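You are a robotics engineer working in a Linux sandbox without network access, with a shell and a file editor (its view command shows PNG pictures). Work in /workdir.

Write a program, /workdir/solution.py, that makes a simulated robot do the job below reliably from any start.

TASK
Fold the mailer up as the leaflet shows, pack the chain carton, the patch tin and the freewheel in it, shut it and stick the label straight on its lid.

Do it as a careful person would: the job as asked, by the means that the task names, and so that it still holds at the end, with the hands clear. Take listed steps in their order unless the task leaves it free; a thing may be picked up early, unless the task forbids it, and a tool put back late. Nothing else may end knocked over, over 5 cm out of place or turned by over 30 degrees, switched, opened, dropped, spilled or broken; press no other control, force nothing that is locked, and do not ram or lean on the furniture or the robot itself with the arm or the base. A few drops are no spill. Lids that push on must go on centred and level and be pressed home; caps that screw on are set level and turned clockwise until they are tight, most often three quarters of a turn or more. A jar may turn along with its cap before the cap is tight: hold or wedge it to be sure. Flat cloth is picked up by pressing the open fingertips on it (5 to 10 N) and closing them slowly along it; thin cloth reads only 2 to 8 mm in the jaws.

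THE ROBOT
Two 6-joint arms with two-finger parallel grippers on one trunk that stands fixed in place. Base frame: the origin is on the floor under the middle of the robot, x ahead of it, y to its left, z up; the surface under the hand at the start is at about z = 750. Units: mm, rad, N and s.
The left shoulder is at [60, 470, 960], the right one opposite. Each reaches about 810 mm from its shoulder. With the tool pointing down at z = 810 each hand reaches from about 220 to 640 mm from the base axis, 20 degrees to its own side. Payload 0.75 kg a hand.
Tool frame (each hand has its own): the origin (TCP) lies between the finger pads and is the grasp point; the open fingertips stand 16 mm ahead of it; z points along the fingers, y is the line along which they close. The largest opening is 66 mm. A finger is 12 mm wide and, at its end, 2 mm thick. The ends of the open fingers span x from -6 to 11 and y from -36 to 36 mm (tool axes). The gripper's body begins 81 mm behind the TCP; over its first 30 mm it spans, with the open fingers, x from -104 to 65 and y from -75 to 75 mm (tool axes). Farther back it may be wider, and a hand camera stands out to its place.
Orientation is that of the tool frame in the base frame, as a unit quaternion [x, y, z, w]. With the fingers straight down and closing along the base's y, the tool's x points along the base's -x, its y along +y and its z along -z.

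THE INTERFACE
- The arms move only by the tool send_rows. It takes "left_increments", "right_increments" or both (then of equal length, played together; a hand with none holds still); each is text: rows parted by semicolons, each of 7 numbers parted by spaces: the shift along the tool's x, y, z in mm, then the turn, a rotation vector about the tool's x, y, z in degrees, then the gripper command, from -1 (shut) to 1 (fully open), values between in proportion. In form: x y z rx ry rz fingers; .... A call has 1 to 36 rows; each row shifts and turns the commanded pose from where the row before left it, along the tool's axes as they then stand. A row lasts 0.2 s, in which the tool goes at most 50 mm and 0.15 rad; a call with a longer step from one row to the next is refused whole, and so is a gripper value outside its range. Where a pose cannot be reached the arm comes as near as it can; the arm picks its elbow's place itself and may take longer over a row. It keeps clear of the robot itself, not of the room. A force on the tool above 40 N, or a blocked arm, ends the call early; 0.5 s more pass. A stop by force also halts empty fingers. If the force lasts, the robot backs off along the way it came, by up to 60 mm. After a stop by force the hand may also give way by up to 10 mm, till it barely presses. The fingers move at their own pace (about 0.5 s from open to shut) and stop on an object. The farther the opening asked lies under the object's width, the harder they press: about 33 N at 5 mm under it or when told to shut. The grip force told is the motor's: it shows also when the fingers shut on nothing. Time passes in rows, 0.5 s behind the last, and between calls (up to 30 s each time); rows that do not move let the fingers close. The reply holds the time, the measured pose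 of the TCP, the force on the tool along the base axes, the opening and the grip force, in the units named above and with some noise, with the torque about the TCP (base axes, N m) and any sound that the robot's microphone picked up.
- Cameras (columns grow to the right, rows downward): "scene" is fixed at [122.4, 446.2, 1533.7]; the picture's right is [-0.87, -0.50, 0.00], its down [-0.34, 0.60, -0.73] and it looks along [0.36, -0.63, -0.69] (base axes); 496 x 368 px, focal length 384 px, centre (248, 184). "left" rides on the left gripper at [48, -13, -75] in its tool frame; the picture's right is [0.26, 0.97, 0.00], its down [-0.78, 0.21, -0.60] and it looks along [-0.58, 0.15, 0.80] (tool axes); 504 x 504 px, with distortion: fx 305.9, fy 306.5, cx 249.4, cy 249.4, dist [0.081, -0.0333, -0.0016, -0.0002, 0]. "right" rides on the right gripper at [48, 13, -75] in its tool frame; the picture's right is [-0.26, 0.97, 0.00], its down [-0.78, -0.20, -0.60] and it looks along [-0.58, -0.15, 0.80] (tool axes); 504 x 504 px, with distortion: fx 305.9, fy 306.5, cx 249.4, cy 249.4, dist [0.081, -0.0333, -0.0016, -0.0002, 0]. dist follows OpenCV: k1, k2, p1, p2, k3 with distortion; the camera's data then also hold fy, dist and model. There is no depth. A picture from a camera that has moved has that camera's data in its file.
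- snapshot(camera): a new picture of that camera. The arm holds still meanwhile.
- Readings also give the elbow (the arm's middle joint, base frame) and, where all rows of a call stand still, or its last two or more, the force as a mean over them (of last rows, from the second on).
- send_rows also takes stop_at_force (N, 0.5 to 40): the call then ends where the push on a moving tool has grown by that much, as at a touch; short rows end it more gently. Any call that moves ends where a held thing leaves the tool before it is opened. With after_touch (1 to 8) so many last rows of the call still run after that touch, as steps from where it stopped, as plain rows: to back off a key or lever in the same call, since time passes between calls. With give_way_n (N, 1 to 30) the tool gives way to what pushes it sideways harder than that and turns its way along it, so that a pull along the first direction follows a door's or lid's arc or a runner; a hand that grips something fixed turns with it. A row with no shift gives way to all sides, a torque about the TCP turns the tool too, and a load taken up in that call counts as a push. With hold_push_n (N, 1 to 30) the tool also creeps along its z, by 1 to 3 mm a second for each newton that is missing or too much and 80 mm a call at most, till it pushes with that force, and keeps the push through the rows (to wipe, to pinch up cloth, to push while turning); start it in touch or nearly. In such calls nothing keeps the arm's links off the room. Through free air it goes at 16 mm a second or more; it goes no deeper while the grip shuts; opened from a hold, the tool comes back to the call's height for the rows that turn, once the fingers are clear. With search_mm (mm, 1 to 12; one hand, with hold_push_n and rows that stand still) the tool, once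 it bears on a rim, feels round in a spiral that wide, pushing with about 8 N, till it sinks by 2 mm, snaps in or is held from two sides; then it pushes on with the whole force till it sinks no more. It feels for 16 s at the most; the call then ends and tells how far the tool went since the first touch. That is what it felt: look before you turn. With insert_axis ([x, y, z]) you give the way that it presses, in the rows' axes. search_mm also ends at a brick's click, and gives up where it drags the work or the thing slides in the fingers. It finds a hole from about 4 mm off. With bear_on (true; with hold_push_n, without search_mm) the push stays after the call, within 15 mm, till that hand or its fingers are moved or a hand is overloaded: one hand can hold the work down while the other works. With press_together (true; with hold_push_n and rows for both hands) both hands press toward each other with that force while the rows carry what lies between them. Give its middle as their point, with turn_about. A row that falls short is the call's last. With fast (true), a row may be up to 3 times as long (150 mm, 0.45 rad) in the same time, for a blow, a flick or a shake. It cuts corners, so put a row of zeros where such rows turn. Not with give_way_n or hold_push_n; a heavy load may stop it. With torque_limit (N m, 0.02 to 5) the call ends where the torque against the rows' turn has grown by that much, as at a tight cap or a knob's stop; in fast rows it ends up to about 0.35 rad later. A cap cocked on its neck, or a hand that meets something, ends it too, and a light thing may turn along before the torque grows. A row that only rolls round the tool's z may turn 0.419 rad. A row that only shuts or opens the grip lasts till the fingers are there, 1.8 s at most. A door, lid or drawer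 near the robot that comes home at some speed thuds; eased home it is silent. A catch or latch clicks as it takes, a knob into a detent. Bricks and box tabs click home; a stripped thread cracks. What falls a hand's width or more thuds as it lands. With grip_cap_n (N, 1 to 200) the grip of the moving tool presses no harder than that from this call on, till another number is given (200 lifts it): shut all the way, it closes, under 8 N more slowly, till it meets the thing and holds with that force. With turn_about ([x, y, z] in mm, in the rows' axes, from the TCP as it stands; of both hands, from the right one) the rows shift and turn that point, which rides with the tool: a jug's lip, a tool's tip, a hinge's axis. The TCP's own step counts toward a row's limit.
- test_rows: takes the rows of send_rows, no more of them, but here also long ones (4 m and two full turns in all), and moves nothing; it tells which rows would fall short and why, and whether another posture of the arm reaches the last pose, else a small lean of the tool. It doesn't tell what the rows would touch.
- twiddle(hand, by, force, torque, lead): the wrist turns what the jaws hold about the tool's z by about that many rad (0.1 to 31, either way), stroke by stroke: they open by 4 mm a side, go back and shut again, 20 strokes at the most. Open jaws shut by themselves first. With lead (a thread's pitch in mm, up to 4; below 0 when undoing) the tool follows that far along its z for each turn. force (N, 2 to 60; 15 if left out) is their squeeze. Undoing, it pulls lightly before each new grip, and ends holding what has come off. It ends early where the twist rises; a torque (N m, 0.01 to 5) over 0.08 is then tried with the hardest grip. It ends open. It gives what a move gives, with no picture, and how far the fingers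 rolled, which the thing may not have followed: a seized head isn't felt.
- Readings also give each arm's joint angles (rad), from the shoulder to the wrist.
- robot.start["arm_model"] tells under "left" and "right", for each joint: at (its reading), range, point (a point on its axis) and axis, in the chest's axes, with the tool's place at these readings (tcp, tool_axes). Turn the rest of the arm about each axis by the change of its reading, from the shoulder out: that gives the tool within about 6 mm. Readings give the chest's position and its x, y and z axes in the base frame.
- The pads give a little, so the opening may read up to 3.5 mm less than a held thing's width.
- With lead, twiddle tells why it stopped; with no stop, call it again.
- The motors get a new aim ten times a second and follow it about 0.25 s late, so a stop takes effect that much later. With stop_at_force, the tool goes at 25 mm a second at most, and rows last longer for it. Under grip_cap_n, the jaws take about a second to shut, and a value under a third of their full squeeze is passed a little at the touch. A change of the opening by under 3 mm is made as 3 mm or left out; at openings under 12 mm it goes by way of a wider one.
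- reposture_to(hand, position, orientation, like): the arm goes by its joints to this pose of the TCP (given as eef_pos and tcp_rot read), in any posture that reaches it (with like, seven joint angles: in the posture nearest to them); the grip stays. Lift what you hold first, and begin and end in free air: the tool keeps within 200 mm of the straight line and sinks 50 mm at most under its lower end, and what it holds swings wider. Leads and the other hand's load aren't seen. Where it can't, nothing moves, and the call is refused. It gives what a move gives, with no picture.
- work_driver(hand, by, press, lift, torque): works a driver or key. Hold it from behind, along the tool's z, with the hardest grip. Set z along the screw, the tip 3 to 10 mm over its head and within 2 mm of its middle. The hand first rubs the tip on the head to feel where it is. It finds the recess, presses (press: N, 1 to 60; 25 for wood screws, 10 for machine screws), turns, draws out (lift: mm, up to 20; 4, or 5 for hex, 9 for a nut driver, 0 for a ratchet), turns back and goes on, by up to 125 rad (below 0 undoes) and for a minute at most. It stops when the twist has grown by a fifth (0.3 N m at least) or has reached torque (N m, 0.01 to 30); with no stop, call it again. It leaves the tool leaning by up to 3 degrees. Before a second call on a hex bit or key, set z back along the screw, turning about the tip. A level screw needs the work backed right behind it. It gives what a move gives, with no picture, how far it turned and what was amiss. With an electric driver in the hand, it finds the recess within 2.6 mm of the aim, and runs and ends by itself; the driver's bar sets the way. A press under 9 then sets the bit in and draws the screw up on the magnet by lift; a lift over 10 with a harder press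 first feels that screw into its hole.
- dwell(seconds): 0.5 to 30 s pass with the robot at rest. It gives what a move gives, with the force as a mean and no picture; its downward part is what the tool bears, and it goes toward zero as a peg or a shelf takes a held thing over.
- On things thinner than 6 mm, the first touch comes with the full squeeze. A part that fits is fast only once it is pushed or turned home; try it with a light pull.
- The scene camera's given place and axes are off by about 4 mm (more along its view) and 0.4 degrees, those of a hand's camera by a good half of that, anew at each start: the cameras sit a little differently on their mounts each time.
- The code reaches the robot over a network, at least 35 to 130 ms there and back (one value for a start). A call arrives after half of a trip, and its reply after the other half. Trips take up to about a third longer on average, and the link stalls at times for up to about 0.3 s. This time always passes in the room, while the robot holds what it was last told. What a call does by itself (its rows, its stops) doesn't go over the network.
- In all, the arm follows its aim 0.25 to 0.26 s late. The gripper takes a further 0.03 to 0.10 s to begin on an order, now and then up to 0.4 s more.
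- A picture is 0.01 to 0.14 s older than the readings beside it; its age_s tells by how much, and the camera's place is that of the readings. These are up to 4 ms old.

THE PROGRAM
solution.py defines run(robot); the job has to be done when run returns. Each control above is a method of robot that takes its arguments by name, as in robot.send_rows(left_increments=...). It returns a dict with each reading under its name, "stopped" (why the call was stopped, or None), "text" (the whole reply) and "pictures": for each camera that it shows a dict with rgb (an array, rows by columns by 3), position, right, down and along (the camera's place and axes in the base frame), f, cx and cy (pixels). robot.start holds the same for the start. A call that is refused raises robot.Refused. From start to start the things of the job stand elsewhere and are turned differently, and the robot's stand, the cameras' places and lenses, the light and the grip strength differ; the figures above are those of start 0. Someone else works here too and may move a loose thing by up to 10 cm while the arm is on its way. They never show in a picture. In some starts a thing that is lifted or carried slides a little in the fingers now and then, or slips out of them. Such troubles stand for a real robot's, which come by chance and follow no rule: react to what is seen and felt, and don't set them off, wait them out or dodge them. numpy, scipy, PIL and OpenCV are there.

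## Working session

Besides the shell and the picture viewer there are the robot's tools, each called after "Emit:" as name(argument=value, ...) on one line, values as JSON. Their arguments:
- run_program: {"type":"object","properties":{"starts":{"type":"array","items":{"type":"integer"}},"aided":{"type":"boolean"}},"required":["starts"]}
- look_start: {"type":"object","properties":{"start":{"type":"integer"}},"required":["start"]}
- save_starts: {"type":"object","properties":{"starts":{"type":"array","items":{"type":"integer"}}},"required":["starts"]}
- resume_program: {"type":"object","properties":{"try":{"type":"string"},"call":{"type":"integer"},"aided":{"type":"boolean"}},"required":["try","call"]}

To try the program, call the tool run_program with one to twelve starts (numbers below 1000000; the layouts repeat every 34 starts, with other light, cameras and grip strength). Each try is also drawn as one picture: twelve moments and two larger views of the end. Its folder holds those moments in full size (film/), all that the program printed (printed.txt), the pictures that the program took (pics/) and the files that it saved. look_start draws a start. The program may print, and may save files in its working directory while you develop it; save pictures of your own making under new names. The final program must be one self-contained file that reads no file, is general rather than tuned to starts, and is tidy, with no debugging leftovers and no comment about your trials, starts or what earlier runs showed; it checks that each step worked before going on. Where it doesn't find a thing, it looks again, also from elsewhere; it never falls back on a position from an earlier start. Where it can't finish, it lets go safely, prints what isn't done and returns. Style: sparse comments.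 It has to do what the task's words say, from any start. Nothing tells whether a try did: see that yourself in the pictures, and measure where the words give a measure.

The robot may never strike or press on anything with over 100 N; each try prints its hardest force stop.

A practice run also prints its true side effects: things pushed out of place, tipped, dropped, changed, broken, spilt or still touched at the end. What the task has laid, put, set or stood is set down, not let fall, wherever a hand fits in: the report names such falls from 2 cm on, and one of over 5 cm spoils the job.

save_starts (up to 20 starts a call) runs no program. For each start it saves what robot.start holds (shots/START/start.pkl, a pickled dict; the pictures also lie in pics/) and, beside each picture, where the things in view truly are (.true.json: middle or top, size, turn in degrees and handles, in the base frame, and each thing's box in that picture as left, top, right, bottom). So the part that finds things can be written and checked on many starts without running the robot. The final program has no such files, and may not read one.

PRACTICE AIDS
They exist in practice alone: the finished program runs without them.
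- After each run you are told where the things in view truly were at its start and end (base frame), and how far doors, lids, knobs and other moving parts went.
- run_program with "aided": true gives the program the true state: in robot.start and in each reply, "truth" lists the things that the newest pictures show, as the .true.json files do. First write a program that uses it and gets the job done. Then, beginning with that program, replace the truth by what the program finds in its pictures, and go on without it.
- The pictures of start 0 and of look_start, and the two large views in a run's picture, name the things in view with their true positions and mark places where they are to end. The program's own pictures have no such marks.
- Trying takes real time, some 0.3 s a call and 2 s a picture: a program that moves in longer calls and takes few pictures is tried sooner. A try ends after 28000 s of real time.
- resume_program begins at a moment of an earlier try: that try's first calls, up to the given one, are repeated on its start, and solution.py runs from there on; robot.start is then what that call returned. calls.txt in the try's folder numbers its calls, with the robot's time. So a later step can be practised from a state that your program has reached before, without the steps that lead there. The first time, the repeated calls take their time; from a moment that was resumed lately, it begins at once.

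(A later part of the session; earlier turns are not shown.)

```bash
cd /workdir; cat src/c_bot.py; cat src/d_box.py; cat src/e_eye.py
```

```text
FINGER = np.array([(x, y, -back) for back, xs, ys in ((0, (-5, 5), (0, 2)), (16, (-11, 10), (1, 8)), (78, (-34, 32), (6, 32)))
                   for x in xs for y in ys], float)
FINGER_COLOUR = vec(42, 39, 35)
OPEN_FINGERS = np.vstack([(FINGER + 33 * EY) * [1, s, 1] for s in (-1, 1)])


class View:
    """A picture together with the readings at its time."""

    def __init__(self, pic, arm=None):
        self.pic, self.arm = pic, arm
        if arm:
            self.pic = {**pic, 'rgb': pic['rgb'] * arm.balance}
            self.q, self.width = arm.q.copy(), arm.width
            p, R = camera_pose(pic)
            self.eye = arm.raw[1].T @ (p - arm.raw[0]) - TIP, arm.raw[1].T @ R

    @property
    def pose(self):
        if not self.arm:
            return camera_pose(self.pic)
        p, R = self.arm.true(self.q)[:2]
        c, C = nudge(self.arm.eye, self.arm.mount)
        return p + R @ c, R @ C

    @cached_property
    def fingers(self):
        mask = np.zeros(self.pic['rgb'].shape[:2], np.uint8)
        for s in (-1, 1) if self.arm else ():
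            px = project(self.pic, (FINGER + EY * self.width / 2) * [1, s, 1], self.eye)
            cv2.fillConvexPoly(mask, cv2.convexHull(px.astype(np.int32)), 1)
        return mask

    @cached_property
    def free(self):
        """Where the hand's own fingers don't hide the view."""
        return cv2.erode(np.pad(1 - self.fingers[2:-2, 2:-2], 2), np.ones((9, 9), np.uint8))

    def white_balance(self):
        """The gains that give the grey fingers their usual colour."""
        colours = self.pic['rgb'][cv2.erode(self.fingers, np.ones((15, 15), np.uint8)) > 0]
        return FINGER_COLOUR / colours[colours.sum(1) <= np.percentile(colours.sum(1), 60)].mean(0)

    @cached_property
    def logs(self):
        return np.log(cv2.GaussianBlur(self.pic['rgb'].astype(np.float32), (0, 0), .7) + 10)

    def flatten(self, image, points):
        """An image's values at a grid of points in the room; NaN where they aren't in view."""
        px = project(self.pic, points, self.pose)
        return np.where(sample(self.free, px) > 0, sample(image.astype(np.float32), px), np.nan)


class Bot:
    def __init__(self, robot):
        self.robot, self.reply, self.clicks, self.busy = robot, robot.start, 0, HANDS
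        self.arms = {h: Arm(h, robot.start) for h in HANDS}
        for h, arm in self.arms.items():
            view = View(robot.start['pictures'][h], arm)
            arm.eye, arm.balance = view.eye, view.white_balance()

    def update(self, reply):
        self.reply = reply
        self.clicks += ''.join(re.findall(r'heard:.*', reply.get('text', ''))).count('click')
        for arm in self.arms.values():
            arm.read(reply)

    def look(self, camera):
        return View(self.robot.snapshot(camera=camera)['pictures'][camera], self.arms.get(camera))

    def move(self, speed=25, turn=6.5, rest=0, options=None, **ways):
        """Play ways of (point, orientation, opening, push) for one hand or both; speed is in mm a row."""
        count = max(len(w) for w in ways.values())
        plans = {h: self.plan((*self.arms[h].aim, self.arms[h].opening, self.arms[h].push), way, count) for h, way in ways.items()}
        steps = np.max([self.steps(plan, speed, turn) for plan in plans.values()], 0)
        paths = {h: self.follow(self.arms[h], self.arms[h].goal, plan, steps) for h, plan in plans.items()}
        self.play({h: p + p[-1:] * rest for h, p in paths.items()}, options)

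    def go(self, speed=40, turn=7.5, **ways):
        """A move that ends in free air."""
        self.move(speed, turn, 1, **ways)
        for h in ways:
            self.arms[h].trim(.7)

    def swing(self, **goals):
        """Go by the joints to the given angles."""
        paths = {}
        for h, stops in goals.items():
            arm = self.arms[h]
            q0, paths[h] = arm.goal, []
            for q1 in map(np.array, stops):
                paths[h] += [(q, arm.opening, 0 * EZ) for q in self.by_joints(arm, q0, q1)]
                q0 = q1
        count = max(len(p) for p in paths.values()) + 1
        self.play({h: p + p[-1:] * (count - len(p)) for h, p in paths.items()})

    def hop(self, height, avoid=None, **goals):
        """Go to poses (point, orientation, opening) by way of a height over the table, or higher to pass over points."""
        paths = {}
        for h, (p, R, opening) in goals.items():
            arm = self.arms[h]
            for level in TABLE + np.arange(height, height + 151, 25):
                over = np.r_[p[:2], max(p[2], level)]
                q = arm.posture(over, R)
                if q is None:
                    raise Failed('the %s hand cannot reach %s' % (h, np.round(over)))
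                rise, across = self.rise(arm, level), []
                lowest = min(over[2], max(arm.aim[0][2], level))
                for x in self.by_joints(arm, rise[-1][0], q):
                    at, axes = arm.true(x)[:2]
                    across.append((arm.ik(at + EZ * max(lowest - at[2], 0), axes, x)[0], opening, 0 * EZ))
                if avoid is None or min(gap(*arm.true(x)[:2], avoid) for x, _, _ in across) > 12:
                    break
            paths[h] = rise + across + self.line(arm, across[-1], [(p,)], 25)
        count = max(len(p) for p in paths.values()) + 1
        self.play({h: p + p[-1:] * (count - len(p)) for h, p in paths.items()})
        for h in goals:
            self.arms[h].trim(.7)

    def rise(self, arm, level):
        """Straight up, or somewhat towards the shoulder where the arm is stretched out."""
        p = arm.aim[0]
        for back in (0, 30, 60, 90):
            up = p + EZ * max(level - p[2], 0) + back * unit((arm.points[0] - p) * [1, 1, 0])
            with suppress(Failed):
                return self.line(arm, (arm.goal, arm.opening, arm.push), [(None, None, None, 0 * EZ), (up,)], 30)
        raise Failed('the %s hand cannot rise' % arm.name)

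    def line(self, arm, first, way, speed):
        plan = self.plan((*arm.true(first[0])[:2], *first[1:]), way, len(way))
        return self.follow(arm, first[0], plan, self.steps(plan, speed, 7.5))

    @staticmethod
    def plan(first, way, count):
        plan = [first]
        for i in range(count):
            given = (*way[i], None, None, None) if i < len(way) else (None,) * 4
            plan.append(tuple(old if new is None else new for old, new in zip(plan[-1], given)))
        return plan

    @staticmethod
    def steps(plan, speed, turn):
        return [max(1, int(np.ceil(max(np.linalg.norm(p1 - p0) / speed, np.degrees(np.linalg.norm(logm(R1 @ R0.T))) / turn,
                                       np.linalg.norm(f1 - f0) / 3) - .05)))
                for (p0, R0, _, f0), (p1, R1, _, f1) in zip(plan, plan[1:])]

    @staticmethod
    def follow(arm, q, plan, steps):
        path = []
        for (p0, R0, w0, f0), (p1, R1, w1, f1), n in zip(plan, plan[1:], steps):
            turn = logm(R1 @ R0.T)
            for f in np.arange(1, n + 1) / n:
                q, miss = arm.ik(p0 + (p1 - p0) * f, expm(turn * f) @ R0, q)
                q[5] -= np.clip(q[5] - np.clip(q[5], *arm.limits[5] + [.04, -.04]), -.12, .12)
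                if miss > 1 or not arm.within(q):
                    raise Failed('the %s hand cannot reach %s %s' % (arm.name, np.round(p0 + (p1 - p0) * f), np.round(q, 2)))
                path.append((q, w0 + (w1 - w0) * f, f0 + (f1 - f0) * f))
        return path

    @staticmethod
    def by_joints(arm, q0, q1):
        poses = [arm.fk(q0 + (q1 - q0) * f)[:2] for f in np.linspace(0, 1, 7)]
        n = int(6 * max(max(np.linalg.norm(b[0] - a[0]) / 45, np.linalg.norm(logm(b[1] @ a[1].T)) / .14)
                        for a, b in zip(poses, poses[1:]))) + 1
        return [q0 + (q1 - q0) * (i + 1) / n for i in range(n)]

    def play(self, paths, options=None):
        """Send the rows. After a jolt on a hand that only holds, or a row that falls a little short, the rest still runs."""
        self.busy = list(paths)
        holding = {h: (arm.goal, arm.opening, arm.push) for h, arm in self.arms.items() if h not in paths}
        while any(paths.values()):
            rows = {h + '_increments': '; '.join(self.arms[h].row(*x) for x in p[:36]) for h, p in paths.items()}
            try:
                self.update(self.robot.send_rows(**rows, **(options or {})))
            except self.robot.Refused as refusal:
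                for h in paths:
                    self.arms[h].stall()
                raise Failed(refusal)
            why, done = self.reply['stopped'], 36
            short = re.search(r'out of reach.*?row (\d+).*?short by ([\d.]+)', self.reply.get('text', ''))
            if why:
                for h in paths if 'left the tool' in why else HANDS:
                    self.arms[h].settle()
                jolted = [h for h in holding if '(%s hand): the force' % h in why]
                if not jolted and 'left the tool' not in why:
                    raise Failed(why)
                done = int(re.search(r'row (\d+)', why).group(1)) - len(jolted)
                paths = {**paths, **{h: [holding.pop(h)] * max(map(len, paths.values())) for h in jolted}}
            elif short:
                for h in paths:
                    self.arms[h].stall()
                if float(short.group(2)) > 6:
                    raise Failed('a hand is stopped short of its aim')
                done = int(short.group(1))
            paths = {h: p[done:] for h, p in paths.items()}

    def aim_camera(self, hand, target, along, distance, heading):
        """The hand's pose from which its camera looks along a direction at a target."""
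        c, C = self.arms[hand].eye
        R = frame(along, heading) @ C.T
        return target - unit(along) * distance - R @ c, R


def calibrate(shots, place):
    """Fit the arms' reading errors and the blank's place to camera poses (view, pose, weight) in the blank's frame."""
    arms = list({view.arm for view, _, _ in shots})
    spread = np.r_[.025, .012, .012, .07, .04, .07, [2.0] * 3, [.004] * 3]
    floor = np.diag(vec(.4, .4, .4, .0012, .0012, .0012) ** 2)
    whiten = [np.linalg.cholesky(np.linalg.inv(np.linalg.inv(w) + floor)).T for _, _, w in shots]

    def residuals(x):
        at = Place(*(place.xyt + x[:3] * [1, 1, .005]))
        for i, arm in enumerate(arms):
            arm.offset, arm.mount = (x[3 + 12 * i:15 + 12 * i] * spread).reshape(2, 6)
        out = [x[3:]]
        for arm in arms:
            q = next(view.q for view, _, _ in shots if view.arm is arm)
            out.append((arm.fk(q + arm.offset)[0] - arm.fk(q)[0]) / 6)
        for (view, (c, C), _), W in zip(shots, whiten):
            p, R = view.pose
            out.append(W @ np.r_[at.local(p) - c, logm(at.R.T @ R @ C.T)])
        return np.concatenate(out)

    fit = least_squares(residuals, np.zeros(3 + 12 * len(arms)), loss='soft_l1', f_scale=2.5)
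    return Place(*(place.xyt + fit.x[:3] * [1, 1, .005])), residuals(fit.x)[15 * len(arms):].reshape(-1, 6)


def measure_blank(view, guess, reach, turn):
    """(view, camera pose in the blank's frame, weight) and the blank's rough place, or None if it isn't seen."""
    pose, home, best = view.pose, Place(0, 0, 0), None
    for place in search_blank(view.pic, pose, guess, reach, turn, 3):
        (c, C), weight, count, share = fit_camera(view.pic, (home(place.local(pose[0])), place.R.T @ pose[1]), home)
        if count > 70 and share > .55 and (not best or count > best[0]):
            best = count, (view, (home.local(c), C), weight), place
            if share > .75:
                break
    return best and best[1:]


def locate(shot):
    """The blank's place from one camera pose in its frame."""
    view, (c, C), _ = shot
    p, R = view.pose
    yaw = logm(R @ C.T)[2]
    return Place(*(p - expm(EZ * yaw) @ c)[:2], yaw)


def mailer_panels():
    """name: (parent, point on the crease, direction away from the crease, outline in the flat blank)"""
    def both(half):
        return half + [(-u, v) for u, v in half[::-1]]

    panels = {
        'base': (None, (0, 0), (0, 1), both([(93.3, -56.5), (93.3, 56.5)])),
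        'front': ('base', (0, -56.5), (0, -1), both([(4, -109.6), (9, -114), (10.5, -119.3), (90.3, -119.3), (90.3, -56.5)])),
        'back': ('base', (0, 56.5), (0, 1), both([(90.3, 56.5), (90.3, 119.4)])),
        'lid': ('back', (0, 119.4), (0, 1), both([(82.3, 119.4), (82.3, 229.1)])),
        'flap': ('lid', (0, 229.1), (0, 1), both([(77.5, 229.1), (77.5, 255), (76.5, 273), (70.5, 281.5), (60, 287.3)]))}
    ear = [(90, 60), (139.5, 60), (142.5, 63), (142.5, 102), (118.5, 116), (90, 118)]
    sides = {
        'front ear': ('front', 90, [(u, -v) for u, v in ear]),
        'back ear': ('back', 90, ear),
        'outer': ('base', 93.3, [(93.3, -58), (156.3, -58), (156.3, 58), (93.3, 58)]),
        'top': ('outer', 156.3, [(156.3, -54), (163.1, -53.5), (163.1, 53.5), (156.3, 54)]),
        'inner': ('top', 163.1, [(163.1, -53.5), (224.3, -50.5), (224.3, 50.5), (163.1, 53.5)]),
        'wing': ('lid', 82, [(82, 121.5), (93, 123.5), (104, 129), (115, 139), (136.3, 169.5), (136.3, 204.3), (82, 223)])}
    for h, s in SIDE.items():
        for name, (parent, crease, outline) in sides.items():
            parent = h + ' ' + parent if parent in sides else parent
            panels[h + ' ' + name] = parent, (crease * s, 0), (s, 0), [(u * s, v) for u, v in outline]
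    return {name: (parent, vec(*at, CARD / 2), vec(*away, 0), np.array(outline, float))
            for name, (parent, at, away, outline) in panels.items()}


PANELS = mailer_panels()


def panel_frames(place, folds):
    """For each panel (t, R), so that t + R @ p is where the point p of the flat blank lies. Folds are in degrees."""
    frames = {None: (place.origin, place.R)}
    for name, (parent, at, away, _) in PANELS.items():
        t, R = frames[parent]
        Q = R @ rot(np.cross(away, EZ), folds.get(name, 0))
        frames[name] = t + R @ at - Q @ at, Q
    return frames


def panel_edges():
    """Points along every panel's outline, with their directions; creases count for the panel nearer the base."""
    points, names = [], []
    for name, (parent, at, away, outline) in PANELS.items():
        for a, b in zip(outline, np.roll(outline, -1, 0)):
            length = np.linalg.norm(b - a)
            if length > 9 and not (parent and np.abs(np.array([a, b]) @ away[:2] - at @ away).max() < .1):
                count = int(length / 6)
                points += [(*(a + (b - a) * (i + .5) / count), CARD / 2, *(b - a) / length, 0) for i in range(count)]
                names += [name] * count
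    return np.array(points).reshape(-1, 2, 3), np.array(names)


EDGES, EDGE_PANELS = panel_edges()
PANEL_MAP = np.full((620, 620), -1, np.int32)
for number, (*_, corners) in enumerate(PANELS.values()):
    cv2.fillPoly(PANEL_MAP, [np.round(corners + 310).astype(np.int32)], number)


def carried_by(name):
    """A panel and all that hangs on it."""
    return [name] + [n for child, (parent, *_) in PANELS.items() if parent == name for n in carried_by(child)]


def outline_points(place, folds):
    return np.vstack([t + EDGES[EDGE_PANELS == name, 0] @ R.T for name, (t, R) in panel_frames(place, folds).items() if name])


def visible_edges(eye, place, folds, names):
    """The points and directions of these panels' edges, and which of them no other panel hides."""
    frames = panel_frames(place, folds)
    points, along = [], []
    for name in names:
        t, R = frames[name]
        edges = EDGES[EDGE_PANELS == name]
        points.append(t + edges[:, 0] @ R.T + R[:, 2] * np.sign((eye - t) @ R[:, 2]) * CARD / 2)
        along.append(edges[:, 1] @ R.T)
    points = np.vstack(points)
    open_to_view = np.ones(len(points), bool)
    for number, name in enumerate(PANELS):
        t, R = frames[name]
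        a, b = (points - t) @ R, (eye - t) @ R
        share = (CARD / 2 - a[:, 2]) / (b[2] - a[:, 2] + 1e-9)
        i, j = np.clip(np.round(a + share[:, None] * (b - a))[:, :2].T + 310, 0, 619).astype(int)
        open_to_view &= (PANEL_MAP[j, i] != number) | (share * np.linalg.norm(b - a, axis=1) < 3) | (share > 1)
    return points, np.vstack(along), open_to_view


def grid(xs, ys):
    return np.stack(np.meshgrid(xs, ys), -1).astype(float)


def round_rectangle(length, width, *offsets):
    """Pairs of points along a rectangle, each offset outwards from it."""
    pairs = []
    for n, half in ((vec(1, 0), (length / 2, width / 2)), (vec(0, 1), (width / 2, length / 2))):
        for t in np.linspace(5 - half[1], half[1] - 5, int(half[1] / 3)):
            pairs += [[s * (n * (half[0] + d) + n[::-1] * t) for d in pair] for s in (-1, 1) for pair in offsets]
    return np.array(pairs)


def round_circle(*radii):
    return np.array([[r * vec(cosd(a), sind(a)) for r in pair] for a in range(0, 360, 10) for pair in radii])


def coloured(channel, least):
    def mask(logs):
        found = (logs[..., channel] - logs[..., 0] > least) & (logs.argmax(2) == channel)
        return cv2.morphologyEx(found.astype(np.uint8), cv2.MORPH_CLOSE, np.ones((11, 11), np.uint8))
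    return mask


def brass(logs):
    return 2 * logs[..., 0] - logs[..., 2]


def white(logs):
    return 2.5 * logs[..., 2]


def bright(logs):
    return 2 * logs[..., 0]


def red(logs):
    return logs[..., 0]


# name: turns to try, then for finding and for fitting: what stands out, and pairs of points where it does and doesn't
PATTERNS = {
    'chain carton': (range(0, 180, 10), coloured(2, .45), round_rectangle(100, 52, (-7, 14)), red, round_rectangle(94, 45, (0, -3), (0, 3))),
    'patch tin': (range(0, 180, 10), coloured(1, .3), round_rectangle(70, 40, (-6, 14)), red, round_rectangle(63, 34, (0, -3), (0, 3))),
    'freewheel': ([0], brass, round_circle((21, 28.5), (21, 27)), brass, round_circle((23, 26.5), (19.5, 16))),
    'label': (range(-80, 91, 10), white, round_rectangle(85, 60, (-4, 6)), bright, round_rectangle(85, 60, (-1.5, 1.5)))}


def match(view, image, pairs, plane, reach, turns, step):
    """How well a pattern fits at best in a plane (origin, axes), and its own origin and axes there."""
    k, m = int(reach / step), int(np.linalg.norm(pairs, axis=2).max() / step) + 1
    axis, size, (origin, R) = np.arange(-k - m, k + m + 1) * step, 2 * k + 1, plane
    flat = view.flatten(image, origin + grid(axis, axis) @ R[:, :2].T)
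    best = -np.inf, None
    for turn in turns:
        score = np.zeros((size, size), np.float32)
        for (i, j), (a, b) in np.round(pairs @ rot(EZ, turn)[:2, :2].T / step).astype(int) + m:
            score += np.nan_to_num(np.clip(flat[j:j + size, i:i + size] - flat[b:b + size, a:a + size], -1, 1))
        j, i = np.unravel_index(cv2.GaussianBlur(score, (0, 0), 1).argmax(), score.shape)
        if score[j, i] / len(pairs) > best[0]:
            best = score[j, i] / len(pairs), (origin + R @ vec(i - k, j - k, 0) * step, R @ rot(EZ, turn))
    return best


def find_in_plane(view, name, plane, reach):
    turns, coarse, outline, fine, lines = PATTERNS[name]
    score, plane = match(view, coarse(view.logs), outline, plane, reach, turns, 3)
    if score < .4:
        return 0, plane
    fit, plane = match(view, fine(view.logs), lines, plane, 10, np.arange(-12, 13) if turns[1:] else [0], .7)
    return score + fit, plane


def find_pattern(view, name, z, around, reach):
    """How well a thing whose top is at height z shows in a view, and its place."""
    score, (origin, R) = find_in_plane(view, name, (around((0, 0, z)), around.R), reach)
    return score, Place(*origin[:2], np.arctan2(R[1, 0], R[0, 0]))


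def table_colours(views, xs, ys):
    """Warmth and brightness of a grid on the table in each view, measured from those of the wood."""
    points, colours = Place(0, 0, 0).flat(grid(xs, ys), 0), []
    for view in views:
        warmth, blue = (view.flatten(x, points) for x in (view.logs[..., 0] - view.logs[..., 2], view.logs[..., 2]))
        seen = ~np.isnan(blue) & (xs < 600)
        if seen.sum() > 200:
            wood = seen & (warmth > np.percentile(warmth[seen], 80) - .15)
            colours.append((warmth - np.median(warmth[wood]), blue - np.median(blue[wood])))
    return np.array(colours).swapaxes(0, 1)


def table_end(views, xs, ys):
    """The row of a grid at which the wood ends."""
    warmth, blue = table_colours(views, xs, ys)
    wood, seen = ((np.abs(warmth) < .17) & (blue > -.4)).any(0).sum(1), (~np.isnan(blue)).any(0).sum(1)
    beyond = np.convolve(wood < .25 * seen + 1, np.ones(3))[2:] == 3
    beyond[:wood.argmax()] = False
    return np.append(ys[beyond], ys[-1])[0]


def room_behind(views, things):
    """How far back the table is free of the white leaflet behind the working spot."""
    xs, ys = np.arange(280, 720, 3), np.arange(-105, 280, 3)
    warmth, blue = table_colours(views, xs, ys)
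    paper = ((warmth < -.3) & (blue > .5)).any(0) & (ys < 85)[:, None] & (xs > 600)
    for thing in things:
        paper &= np.linalg.norm(grid(xs, ys) - thing.origin[:2], axis=2) > 75
    paper = cv2.morphologyEx(paper.astype(np.uint8), cv2.MORPH_OPEN, np.ones((9, 3), np.uint8))
    return np.append(xs[paper.any(0)], xs[-1])[0]


FOLD_RANGES = {'front': (0, 104), 'back': (0, 100), 'lid': (-51, 94), 'flap': (-15, 121), 'ear': (-45, 130),
               'outer': (0, 91), 'top': (0, 100), 'inner': (0, 100), 'wing': (-15, 130)}


class Edges:
    """Scores how well an outline in the room lies on the edges in a view."""

    def __init__(self, view, blur=1.0):
        self.pic, self.pose = view.pic, view.pose
        blue, warmth = view.logs[..., 2], view.logs[..., 0] - view.logs[..., 2]
        hand = ((warmth < .2) & (blue < np.log(105))).astype(np.uint8)
        hand = cv2.dilate(cv2.morphologyEx(hand, cv2.MORPH_OPEN, np.ones((7, 7), np.uint8)), np.ones((7, 7), np.uint8))
        self.usable = (view.free * (1 - hand)).astype(np.float32)
        self.slopes = np.dstack([g for x in (blue, 1.5 * warmth) for g in np.gradient(cv2.GaussianBlur(x, (0, 0), blur))]) * blur ** .7

    def score(self, points, along):
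        """For arrays (candidate, point, xyz), the score of each point."""
        px = project(self.pic, points, self.pose)
        t = project(self.pic, points + along, self.pose) - px
        t /= np.linalg.norm(t, axis=-1, keepdims=True) + 1e-9
        g = sample(self.slopes, px)
        across = np.hypot(g[..., 0] * t[..., 0] - g[..., 1] * t[..., 1], g[..., 2] * t[..., 0] - g[..., 3] * t[..., 1])
        lengthwise = np.hypot(g[..., 0] * t[..., 1] + g[..., 1] * t[..., 0], g[..., 2] * t[..., 1] + g[..., 3] * t[..., 0])
        return (across / (across + 2 * lengthwise + .03) - .25) * sample(self.usable, px)


def fit_place(edges, place, folds, names, reach, turn, step):
    """The mailer's best place within a reach and a turn of the given one, and the mean score of the edges in view."""
    k = int(reach / step)
    shifts = np.c_[grid(*[np.arange(-k, k + 1) * step] * 2).reshape(-1, 2), np.zeros((2 * k + 1) ** 2)]
    outlines = []
    for e in edges:
        points, along, seen = visible_edges(e.pose[0], place, folds, names)
        outlines.append((e, points[seen] - place.origin, along[seen]))
    best = -np.inf, place, 0
    for a in np.arange(-int(turn / step * 2), int(turn / step * 2) + 1) * step / 2:
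        R = rot(EZ, a).T
        scores = np.hstack([e.score(place.origin + shifts[:, None] + points @ R, along @ R) for e, points, along in outlines])
        i = scores.sum(1).argmax()
        if scores[i].sum() > best[0]:
            best = scores[i].sum(), Place(*(place.xyt + [*shifts[i, :2], np.radians(a)])), scores[i].sum() / ((scores[i] != 0).sum() + 10)
    return best[1:]


def outline_score(edges, place, folds):
    """How much of the mailer's outline shows in the views; lines that fall together in a picture count once."""
    total = 0
    for e in edges:
        points, along, seen = visible_edges(e.pose[0], place, folds, PANELS)
        points, along = np.vstack([(points + along * d)[seen] for d in (-2, 0, 2)]), np.vstack([along[seen]] * 3)
        _, cell, count = np.unique(project(e.pic, points, e.pose) // 3 @ [1, 20000], return_inverse=True, return_counts=True)
        total += (e.score(points[None], along)[0] / count[cell]).sum()
    return total


def track(views, place, folds, loose, reach):
    """Fit the mailer's place and its loose folds, starting from what is expected; also gives how well the whole fits."""
    coarse, rough, fine = ([Edges(view, blur) for view in views] for blur in (4, 2, 1))
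    firm = [name for name in PANELS if not any(name in carried_by(other) for other in loose)]
    if reach > 12:
        place = fit_place(coarse, place, folds, firm, reach, 30, 6)[0]
    place = fit_place(rough, place, folds, firm, 12, 6, 3)[0]
    place = fit_place(fine, place, folds, firm, 3, 1.5, 1)[0]
    found = dict(folds)
    for edges in (rough, rough, fine):
        for name in filter(loose.__contains__, PANELS):
            angles = found[name] + np.arange(-3, 4) if edges is fine else np.arange(*FOLD_RANGES[name.split()[-1]], 3)
            found[name] = max(angles, key=lambda a: outline_score(edges, place, {**found, name: a}) - min(abs(a - folds[name]) / 5, 4))
    place, score = fit_place(fine, place, found, PANELS, 2, 1, .5)
    return place, found, score
```

```bash
cd /workdir; cat src/i_label.py; cat dev/dbg.py; cat dev/mk.py; cat dev/e48.py; cat dev/e61.py
```

```text
FEEDER, LID = 75, 63.5
HAND_CORNERS = np.array([c for box in (*BULK, ((-35, -40, -310), (30, 40, -215))) for c in product(*np.transpose(box))])
LABEL_VIEWS = (.22, -.39, 2.1, -.27, .7, 2.87), (.79, -.07, 1.43, .26, 1.9, 1.43)
# A pinch on the label's free end: the fingertips' place on the label, and the fingers' angle to its length
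Pinch = namedtuple('Pinch', 'along across slant', defaults=(-33, 0, 0))


def label_grip(place, pinch, pitch, x, z):
    return place((pinch.along + x, pinch.across, z)), place.R @ rot(EY, pitch) @ rot(EZ, pinch.slant) @ frame(EX, EZ)


def peeling(place, pinch, pitch):
    way = [label_grip(place, pinch, pitch, x, FEEDER + z) for x, z in ((0, 2), (4, 21), (18, 45), (30, 85))]
    return [(way[0][0] - 40 * way[0][1][:, 2], way[0][1])] + way


def showing(goal, pinch, pitch):
    return [label_grip(goal, pinch, pitch, 0, z) for z in (150, 165)]


def laying(goal, pinch, pitch):
    """The label's far end touches first, and the hand comes down round it."""
    r = 42.5 - pinch.along
    return [label_grip(goal, pinch, pitch, r - (r - slack) * cosd(a), LID + (r - slack) * sind(a))
            for a, slack in ((pitch + 5, 0), (30, 1), (18, 2), (4, 1))]


class Labeller(Packer):
    def __init__(self, robot):
        super().__init__(robot)
        self.wall, self.label_pinch, self.label_way, self.label_laid = None, None, None, False

    def find_label(self):
        """The label's place on the feeder; its x axis points away from the free end."""
        views, found = [], []
        for q in LABEL_VIEWS:
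            self.swing(right=[q])
            views.append(self.look('right'))
            found.append(find_pattern(views[-1], 'label', FEEDER, Place(450, -470, 0), 240))
            score, place = max(found, key=lambda f: f[0])
            if score > 1.6:
                break
        if score < 1.2:
            raise Failed('the label is not to be seen')
        self.wall = table_end(views[:1], np.arange(220, 600, 3), np.arange(-380, -820, -3))
        return place

    def awkwardness(self, way):
        """How badly a way suits the right arm: its wrist should be neither straight nor upside down, and off the wall."""
        room = min((p + HAND_CORNERS @ R.T)[:, 1].min() for p, R in way) - self.wall
        if min(room, *(gap(p, R, TRUNK_EDGE) for p, R in way)) < 10:
            return np.inf
        postures = [self.arms['right'].posture(p, R) for p, R in (way[0], way[-1])]
        if any(q is None for q in postures):
            return np.inf
        q = np.array(postures)
        strain = np.maximum(np.r_[.45 - q[:, 4].min(), np.abs(q[:, [3, 5]]).max(0) - (2.3, 2.8), np.ptp(q, axis=0).max() - .8], 0).sum()
        return 100 * strain + 2 * max(30 - room, 0)

    def best_pitch(self, way, place, pinch, liked=35):
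        return min((self.awkwardness(way(place, pinch, pitch)) + abs(pitch - liked), pitch) for pitch in range(25, 61, 5))

    def label_goal(self):
        return Place(*self.at(1, 20, 1, 0)[:2], self.box.xyt[2] + np.pi / 2)

    def choose_pinch(self, place):
        options = []
        for pinch in (Pinch(slant=a) for a in range(-50, 51, 10)):
            cost, pitch = self.best_pitch(peeling, place, pinch)
            cost += sum(self.best_pitch(way, self.label_goal(), pinch)[0] for way in (showing, laying))
            options.append((cost + abs(pinch.slant - 10) / 3, pinch, pitch))
        self.note('grip %s' % (min(options),))
        if min(options)[0] == np.inf:
            raise Failed('the label is out of reach')
        return min(options)[1:]

    def peel_label(self):
        self.stand_by(1, height=190)
        place = self.find_label()
        pinch, pitch = self.choose_pinch(place)
        way = peeling(place, pinch, pitch)
        self.reach(1, (*way[0], 30), 160)
        score, seen = find_pattern(self.look('right'), 'label', FEEDER, place, 24)
        self.note('close %.2f %s' % (score, (seen.xyt - place.xyt) * [1, 1, 57.3]))
        if score < .8 or np.linalg.norm(seen.origin - place.origin) > 7:
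            raise Failed('the label is no longer where it was')
        self.do(1, way[1:2], 8, rest=1)
        self.do(1, [(None, None, 0)], rest=4)
        self.note('pinch')
        self.label_pinch, self.label_way = pinch, way
        self.do(1, way[2:], 5, rest=1)

    def return_label(self):
        self.reach(1, (*self.label_way[-1], 0), 160)
        self.do(1, self.label_way[-2:0:-1] + [(None, None, 14), (None,), (None,), self.label_way[0]], 5)
        self.label_pinch = None

    def held_label(self):
        """Show the label to the other hand's camera, to see how it really lies in the fingers."""
        goal, pinch = self.label_goal(), self.label_pinch
        self.reach(1, (*showing(goal, pinch, self.best_pitch(showing, goal, pinch, 30)[1])[0], 0), 160)
        tip, R = self.arms['right'].pose
        for along in (vec(-.15, -.45, -.88), vec(-.3, -.6, -.74)):
            self.reach(-1, (*self.aim_camera('left', tip + goal.R @ vec(30, 0, -20), goal.R @ along, 200, goal.R @ EY), 66), 200)
            view, found = self.look('left'), []
            for sag in range(-4, 17, 2):
                axes = R @ (rot(EY, -sag) @ rot(EZ, pinch.slant) @ frame(EX, EZ)).T
                found.append(find_in_plane(view, 'label', (tip - axes @ vec(pinch.along, pinch.across, 0), axes), 24))
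            score, (origin, axes) = max(found, key=lambda f: f[0])
            self.note('held %.2f %s' % (score, np.argmax([f[0] for f in found])))
            if score > .9:
                return Pinch(*((tip - origin) @ axes)[:2], np.degrees(np.arcsin(R[:, 2] @ axes[:, 1])))
        self.label_pinch = None
        raise Failed('the label is not in the fingers')

    def lay_label(self, pinch):
        goal = self.label_goal()
        way = laying(goal, pinch, self.best_pitch(laying, goal, pinch)[1])
        self.go(15, right=[(way[0][0] + 10 * EZ, way[0][1])])
        self.do(1, way[:2], 3)
        self.label_pinch, self.label_laid = None, True
        self.do(1, way[2:], 3, rest=1)
        self.note('laid')
        self.reach(-1, (self.at(1, 20, 22, 80), self.tool(-1, 40, 12, 94), 0), 120)
        self.do(-1, [(self.at(1, 20, 22, LID),), (None, None, None, -9 * EZ)], 8, rest=1)
        p = self.arms['right'].aim[0]
        self.do(1, [(None, None, 12), (None,), (None,), (p + self.towards(1, 0, -18, 1),), (p + self.towards(1, 0, -40, 12),)], 4, rest=2)
        self.note('out')
        self.do(-1, [(None, None, None, 0 * EZ), (self.at(1, 20, 22, 76),)], 10)
        self.stand_by(1)

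    def press_label(self):
        self.reach(-1, (self.at(1, -2, 36, LID + 12), self.tool(-1, 40, 12, 94), 0), LID + 12 if self.arms['left'].opening == 0 else 120)
        way = []
        for u, v in grid((-2, 20, 42), (36, 12, -12, -36)).reshape(-1, 2):
            over = self.at(1, u, v, LID + 10),
            way += [over, (self.at(1, u, v, LID),), (None, None, None, -6 * EZ), (None,), (None, None, None, 0 * EZ), over]
        self.do(-1, way, 8)

    def stick_label(self):
        if not self.label_laid:
            if not self.label_pinch:
                self.peel_label()
                self.sense(-1)
            self.lay_label(self.held_label())
        self.press_label()
        self.sense(1, -1)

    def inspect_label(self):
        goal = self.label_goal()
        for h, q in product(HANDS, (STAND_BY, SECOND_VIEW)):
            self.swing(**{h: [q]})
            score, seen = find_pattern(self.look(h), 'label', LID, goal, 45)
            turn = (np.degrees(seen.xyt[2] - goal.xyt[2]) + 45) % 90 - 45
            self.note('label %.2f %s %.1f' % (score, seen.origin - goal.origin, turn))
            if score > .85:
                if abs(turn) > 6:
                    raise Failed('the label is askew')
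                return
        raise Failed('the label is not on the lid')


import pickle, base64, copy, re
CHECK=False
np.set_printoptions(suppress=True, precision=1, linewidth=220)
RESUME=None
import builtins
NOTES=[]
def print(*a,**k):
    t=' '.join(map(str,a)); NOTES.append(t)
    if DRY or t.startswith(('FAILED','END','!!')): builtins.print(t[:300])
DRY=False; QUIET=(); PEEK=()
def pk(v): return ('N',tuple(v)) if isinstance(v,Pinch) else ('P',v.xyt) if isinstance(v,Place) else {k:pk(x) for k,x in v.items()} if isinstance(v,dict) else v
def unpk(v): return Pinch(*v[1]) if isinstance(v,tuple) and len(v)==2 and isinstance(v[0],str) and v[0]=='N' else Place(*v[1]) if isinstance(v,tuple) and len(v)==2 and isinstance(v[0],str) and v[0]=='P' else {k:unpk(x) for k,x in v.items()} if isinstance(v,dict) else v
class Log:
    def __init__(s, robot):
        s.r=robot; s.start=robot.start; s.Refused=robot.Refused; s.T={}; s.n=0; s.states={}; s.b=None; s.V={}; s.log=[]
        if RESUME: s.n=RESUME['n']; s.start=RESUME['start']; s.T=RESUME['T']
        s.see(robot.start); s.log.append((s.n,'start',{},robot.start))
    def see(s,r):
        for t in r.get('truth',[]): s.T[t['name']]=t
        s.fresh={t['name'] for t in r.get('truth',[])}
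    def __getattr__(s, n):
        def f(**k):
            if n=='send_rows' and CHECK:
                t=s.r.test_rows(**{a:v for a,v in k.items() if a.endswith('increments')})['text']; s.n+=1
                if 'every row' not in t: print('!!',s.n+1,re.sub(r'(row \d+), [\d, ]*',r'\1.. ',t)[:170])
            r=getattr(s.r,n)(**k); s.n+=1; s.log.append((s.n,n,k,r if n=='snapshot' else {a:v for a,v in r.items() if a!='pictures'})); s.see(r); s.keep(); return r
        return f
    def keep(s):
        if s.b: s.states[s.n]=copy.deepcopy(dict(arms={h:vars(a) for h,a in s.b.arms.items()},V=s.V,T=s.T,mem={k:pk(v) for k,v in vars(s.b).items() if k not in ('robot','reply','arms')}))
    def save(s):
        st=dict(s.start); st['pictures']={c:{k:v for k,v in p.items() if k!='rgb'} for c,p in st['pictures'].items()}
        open('notes.txt','w').write('\n'.join(NOTES)+'\n')
        pickle.dump(s.log,open('log.pkl','wb')); pickle.dump((st,s.states),open('states.pkl','wb'))
    def place(s):
        m=s.T['mailer']; return Place(m['centre'][0],m['centre'][1],np.radians(m['yaw']))
    def angles(s):
        ab=lambda n:''.join(w[0] for w in n.split()[1:]).upper()
        m=s.T['mailer']
        return '[%d %d %d y%d t%d] '%(*m['centre'],m['yaw'],m['tilt'])+' '.join('%s%d'%(ab(n),round(t['now'])) for n,t in sorted(s.T.items()) if 'now' in t and abs(t['now'])>1.5 and n in s.fresh)
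def side(b,s='right'):
    T=b.robot.T; a=[T['mailer %s %s'%(s,x)]['now'] for x in ('outer wall','wall top','inner wall')]; c=np.cumsum(a)
    print('   tab u%.1f z%.1f'%(93.3+cosd(c)@[63,6.8,64.3],1.3+sind(c)@[63,6.8,64.3]))
def say(b,place,tag='',hands=HANDS):
    o='%d %s'%(b.robot.n,tag)
    for h in hands:
        a=b.arms[h]; o+=' %s %s e%s F%s w%.0f'%(h[0],place.local(a.pose[0]),(a.pose[0]-a.aim[0])@place.R,np.round(a.force@place.R).astype(int),a.width)
    print(o,b.robot.angles() if 'mailer' in b.robot.T else '',' '.join(l[:70] for l in b.reply['text'].split('\n') if not l.startswith(('left','right','chest','clock'))))
def guarded(f):
    def run(robot):
        raw=robot.start; robot=Log(robot); b=robot.b=Dev(robot)
        if RESUME:
            for h,a in b.arms.items(): vars(a).update({k:v for k,v in RESUME['arms'][h].items() if k!='eye'})
            robot.V=RESUME['V']; vars(b).update(unpk(RESUME.get('mem',{})))
            if 'left_eef_pos' in raw: b.update(raw)
        try: f(b,robot,robot.V)
        except Failed as e:
            import traceback; print('FAILED',robot.n,e,[f.name for f in traceback.extract_tb(e.__traceback__)][2:5])
        finally: print('END',robot.n,b.reply['clock'],robot.angles() if 'mailer' in robot.T else ''); robot.save()
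    return run
NAMES={n:('mailer '+{'front':'front wall','back':'back wall','lid':'lid','flap':'tuck flap'}.get(n,n.replace('outer','outer wall').replace('inner','inner wall').replace('top','wall top').replace('wing','lid wing'))) for n in PANELS if n!='base'}
AB={n:''.join(w[0] for w in n.split()).upper() if ' ' in n else {'front':'F','back':'B','lid':'LID','flap':'FLAP'}.get(n) for n in PANELS}
AB.update({h+' '+e+' ear':h[0].upper()+e[0].upper() for h in HANDS for e in ('front','back')})
class Dev(Job):
    last='left'
    def note(s,tag,hands=None):
        s.robot.keep()
        if tag.startswith('!!'): print('!!',s.robot.n,tag[3:230]); return
        if not DRY and (tag not in QUIET) and s.box:
            if tag in PEEK: s.look(s.last)
            say(s,s.box,tag,[h for h in HANDS if h==s.last] if hands is None else hands)
            if tag in ('squeezed','low','push') and 'mailer' in s.robot.T: side(s,s.last)
    def do(s,side,*a,**k):
        s.last=HAND[side]; Folder.do(s,side,*a,**k)
    def roll_side(s,x):
        if DRY: s.folds.update({HAND[x]+' '+n:0 for n in ('outer','top','inner')})
        Job.roll_side(s,x)
        if DRY: s.clicks=2
    def gauge(s,*a):
        Job.gauge(s,*a)
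        if 'mailer' in s.robot.T:
            s.robot.V['d']=s.box.xyt-s.robot.place().xyt; print('cal',s.robot.V['d']*[1,1,57.3],np.abs(s.misfit).max(1))
    def survey(s):
        v=Job.survey(s); print(s.robot.n,'survey',{n[:5]:(*p.xyt[:2].astype(int).tolist(),int(p.xyt[2]*57.3)) for n,p in s.items.items()}); return v
    def sense(s,*sides,**k):
        if DRY:
            s.stand_by(*sides,height=k.get('height',150)); s.swing(**{HAND[x]:[SECOND_VIEW,STAND_BY] for x in sides}); return []
        prior=s.box.xyt,dict(s.folds); s.score=0; s.views=0
        try: return Job.sense(s,*sides,**k)
        finally:
            s.robot.V.setdefault('senses',[]).append((s.robot.n,s.views,*prior))
            o=''
            if 'mailer' in s.robot.T:
                s.look('scene'); e=(s.box.xyt-here(s).xyt)*[1,1,57.3]
                o='err %s '%e+' '.join('%s%+d'%(AB[n],s.folds[n]-s.robot.T[t]['now']) for n,t in NAMES.items() if t in s.robot.fresh and abs(s.folds[n]-s.robot.T[t]['now'])>5)
            s.note('== t%d v%d s%.2f %s |'%(s.reply['clock'],s.views,s.score,o),[])
def here(b):
    t=b.robot.place().xyt; return Place(*(t+b.robot.V.get('d',0)))
def item(b,n):
    t=b.robot.T[n]; return Place(*t['centre'][:2],np.radians(t['yaw']))
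def inbox(b):
    for n in ITEMS:
        t=b.robot.T[n]; print('  ',n,b.box.local(vec(*t['centre'])),t['yaw']+90,t['tilt'],n in b.robot.fresh)
TRAY={'front':90,'back':90,**{h+' '+n:a for h in HANDS for n,a in (('outer',90),('top',86),('inner',94),('front ear',90),('back ear',90))}}
import sys,glob,pickle,base64,py_compile,zlib
# mk.py exp.py [run call]
s=''.join(open(f).read() for f in sorted(glob.glob('/workdir/src/*.py')))+open('/workdir/dev/dbg.py').read()
if len(sys.argv)>2:
    run=glob.glob('/workdir/runs/'+(sys.argv[2] if '_' in sys.argv[2] else '%03d_*'%int(sys.argv[2])))[0]; n=int(sys.argv[3])
    st,states=pickle.load(open(run+'/states.pkl','rb'))
    R=dict(states[n],n=n,start=st)
    s=s.replace('RESUME=None','import zlib\nRESUME=pickle.loads(zlib.decompress(base64.b64decode(%r)))'%base64.b64encode(zlib.compress(pickle.dumps(R))))
    print(run.split('/')[-1],n)
s+=open(sys.argv[1]).read()
open('/workdir/solution.py','w').write(s); py_compile.compile('/workdir/solution.py',doraise=True)
QUIET=()
@guarded
def run(b,robot,V):
    b.fold()
    b.fill()
    b.close()
    b.label()
@guarded
def run(b,robot,V):
    s=1 if not b.rolled[1] else -1
    b.click_tabs(s)
```

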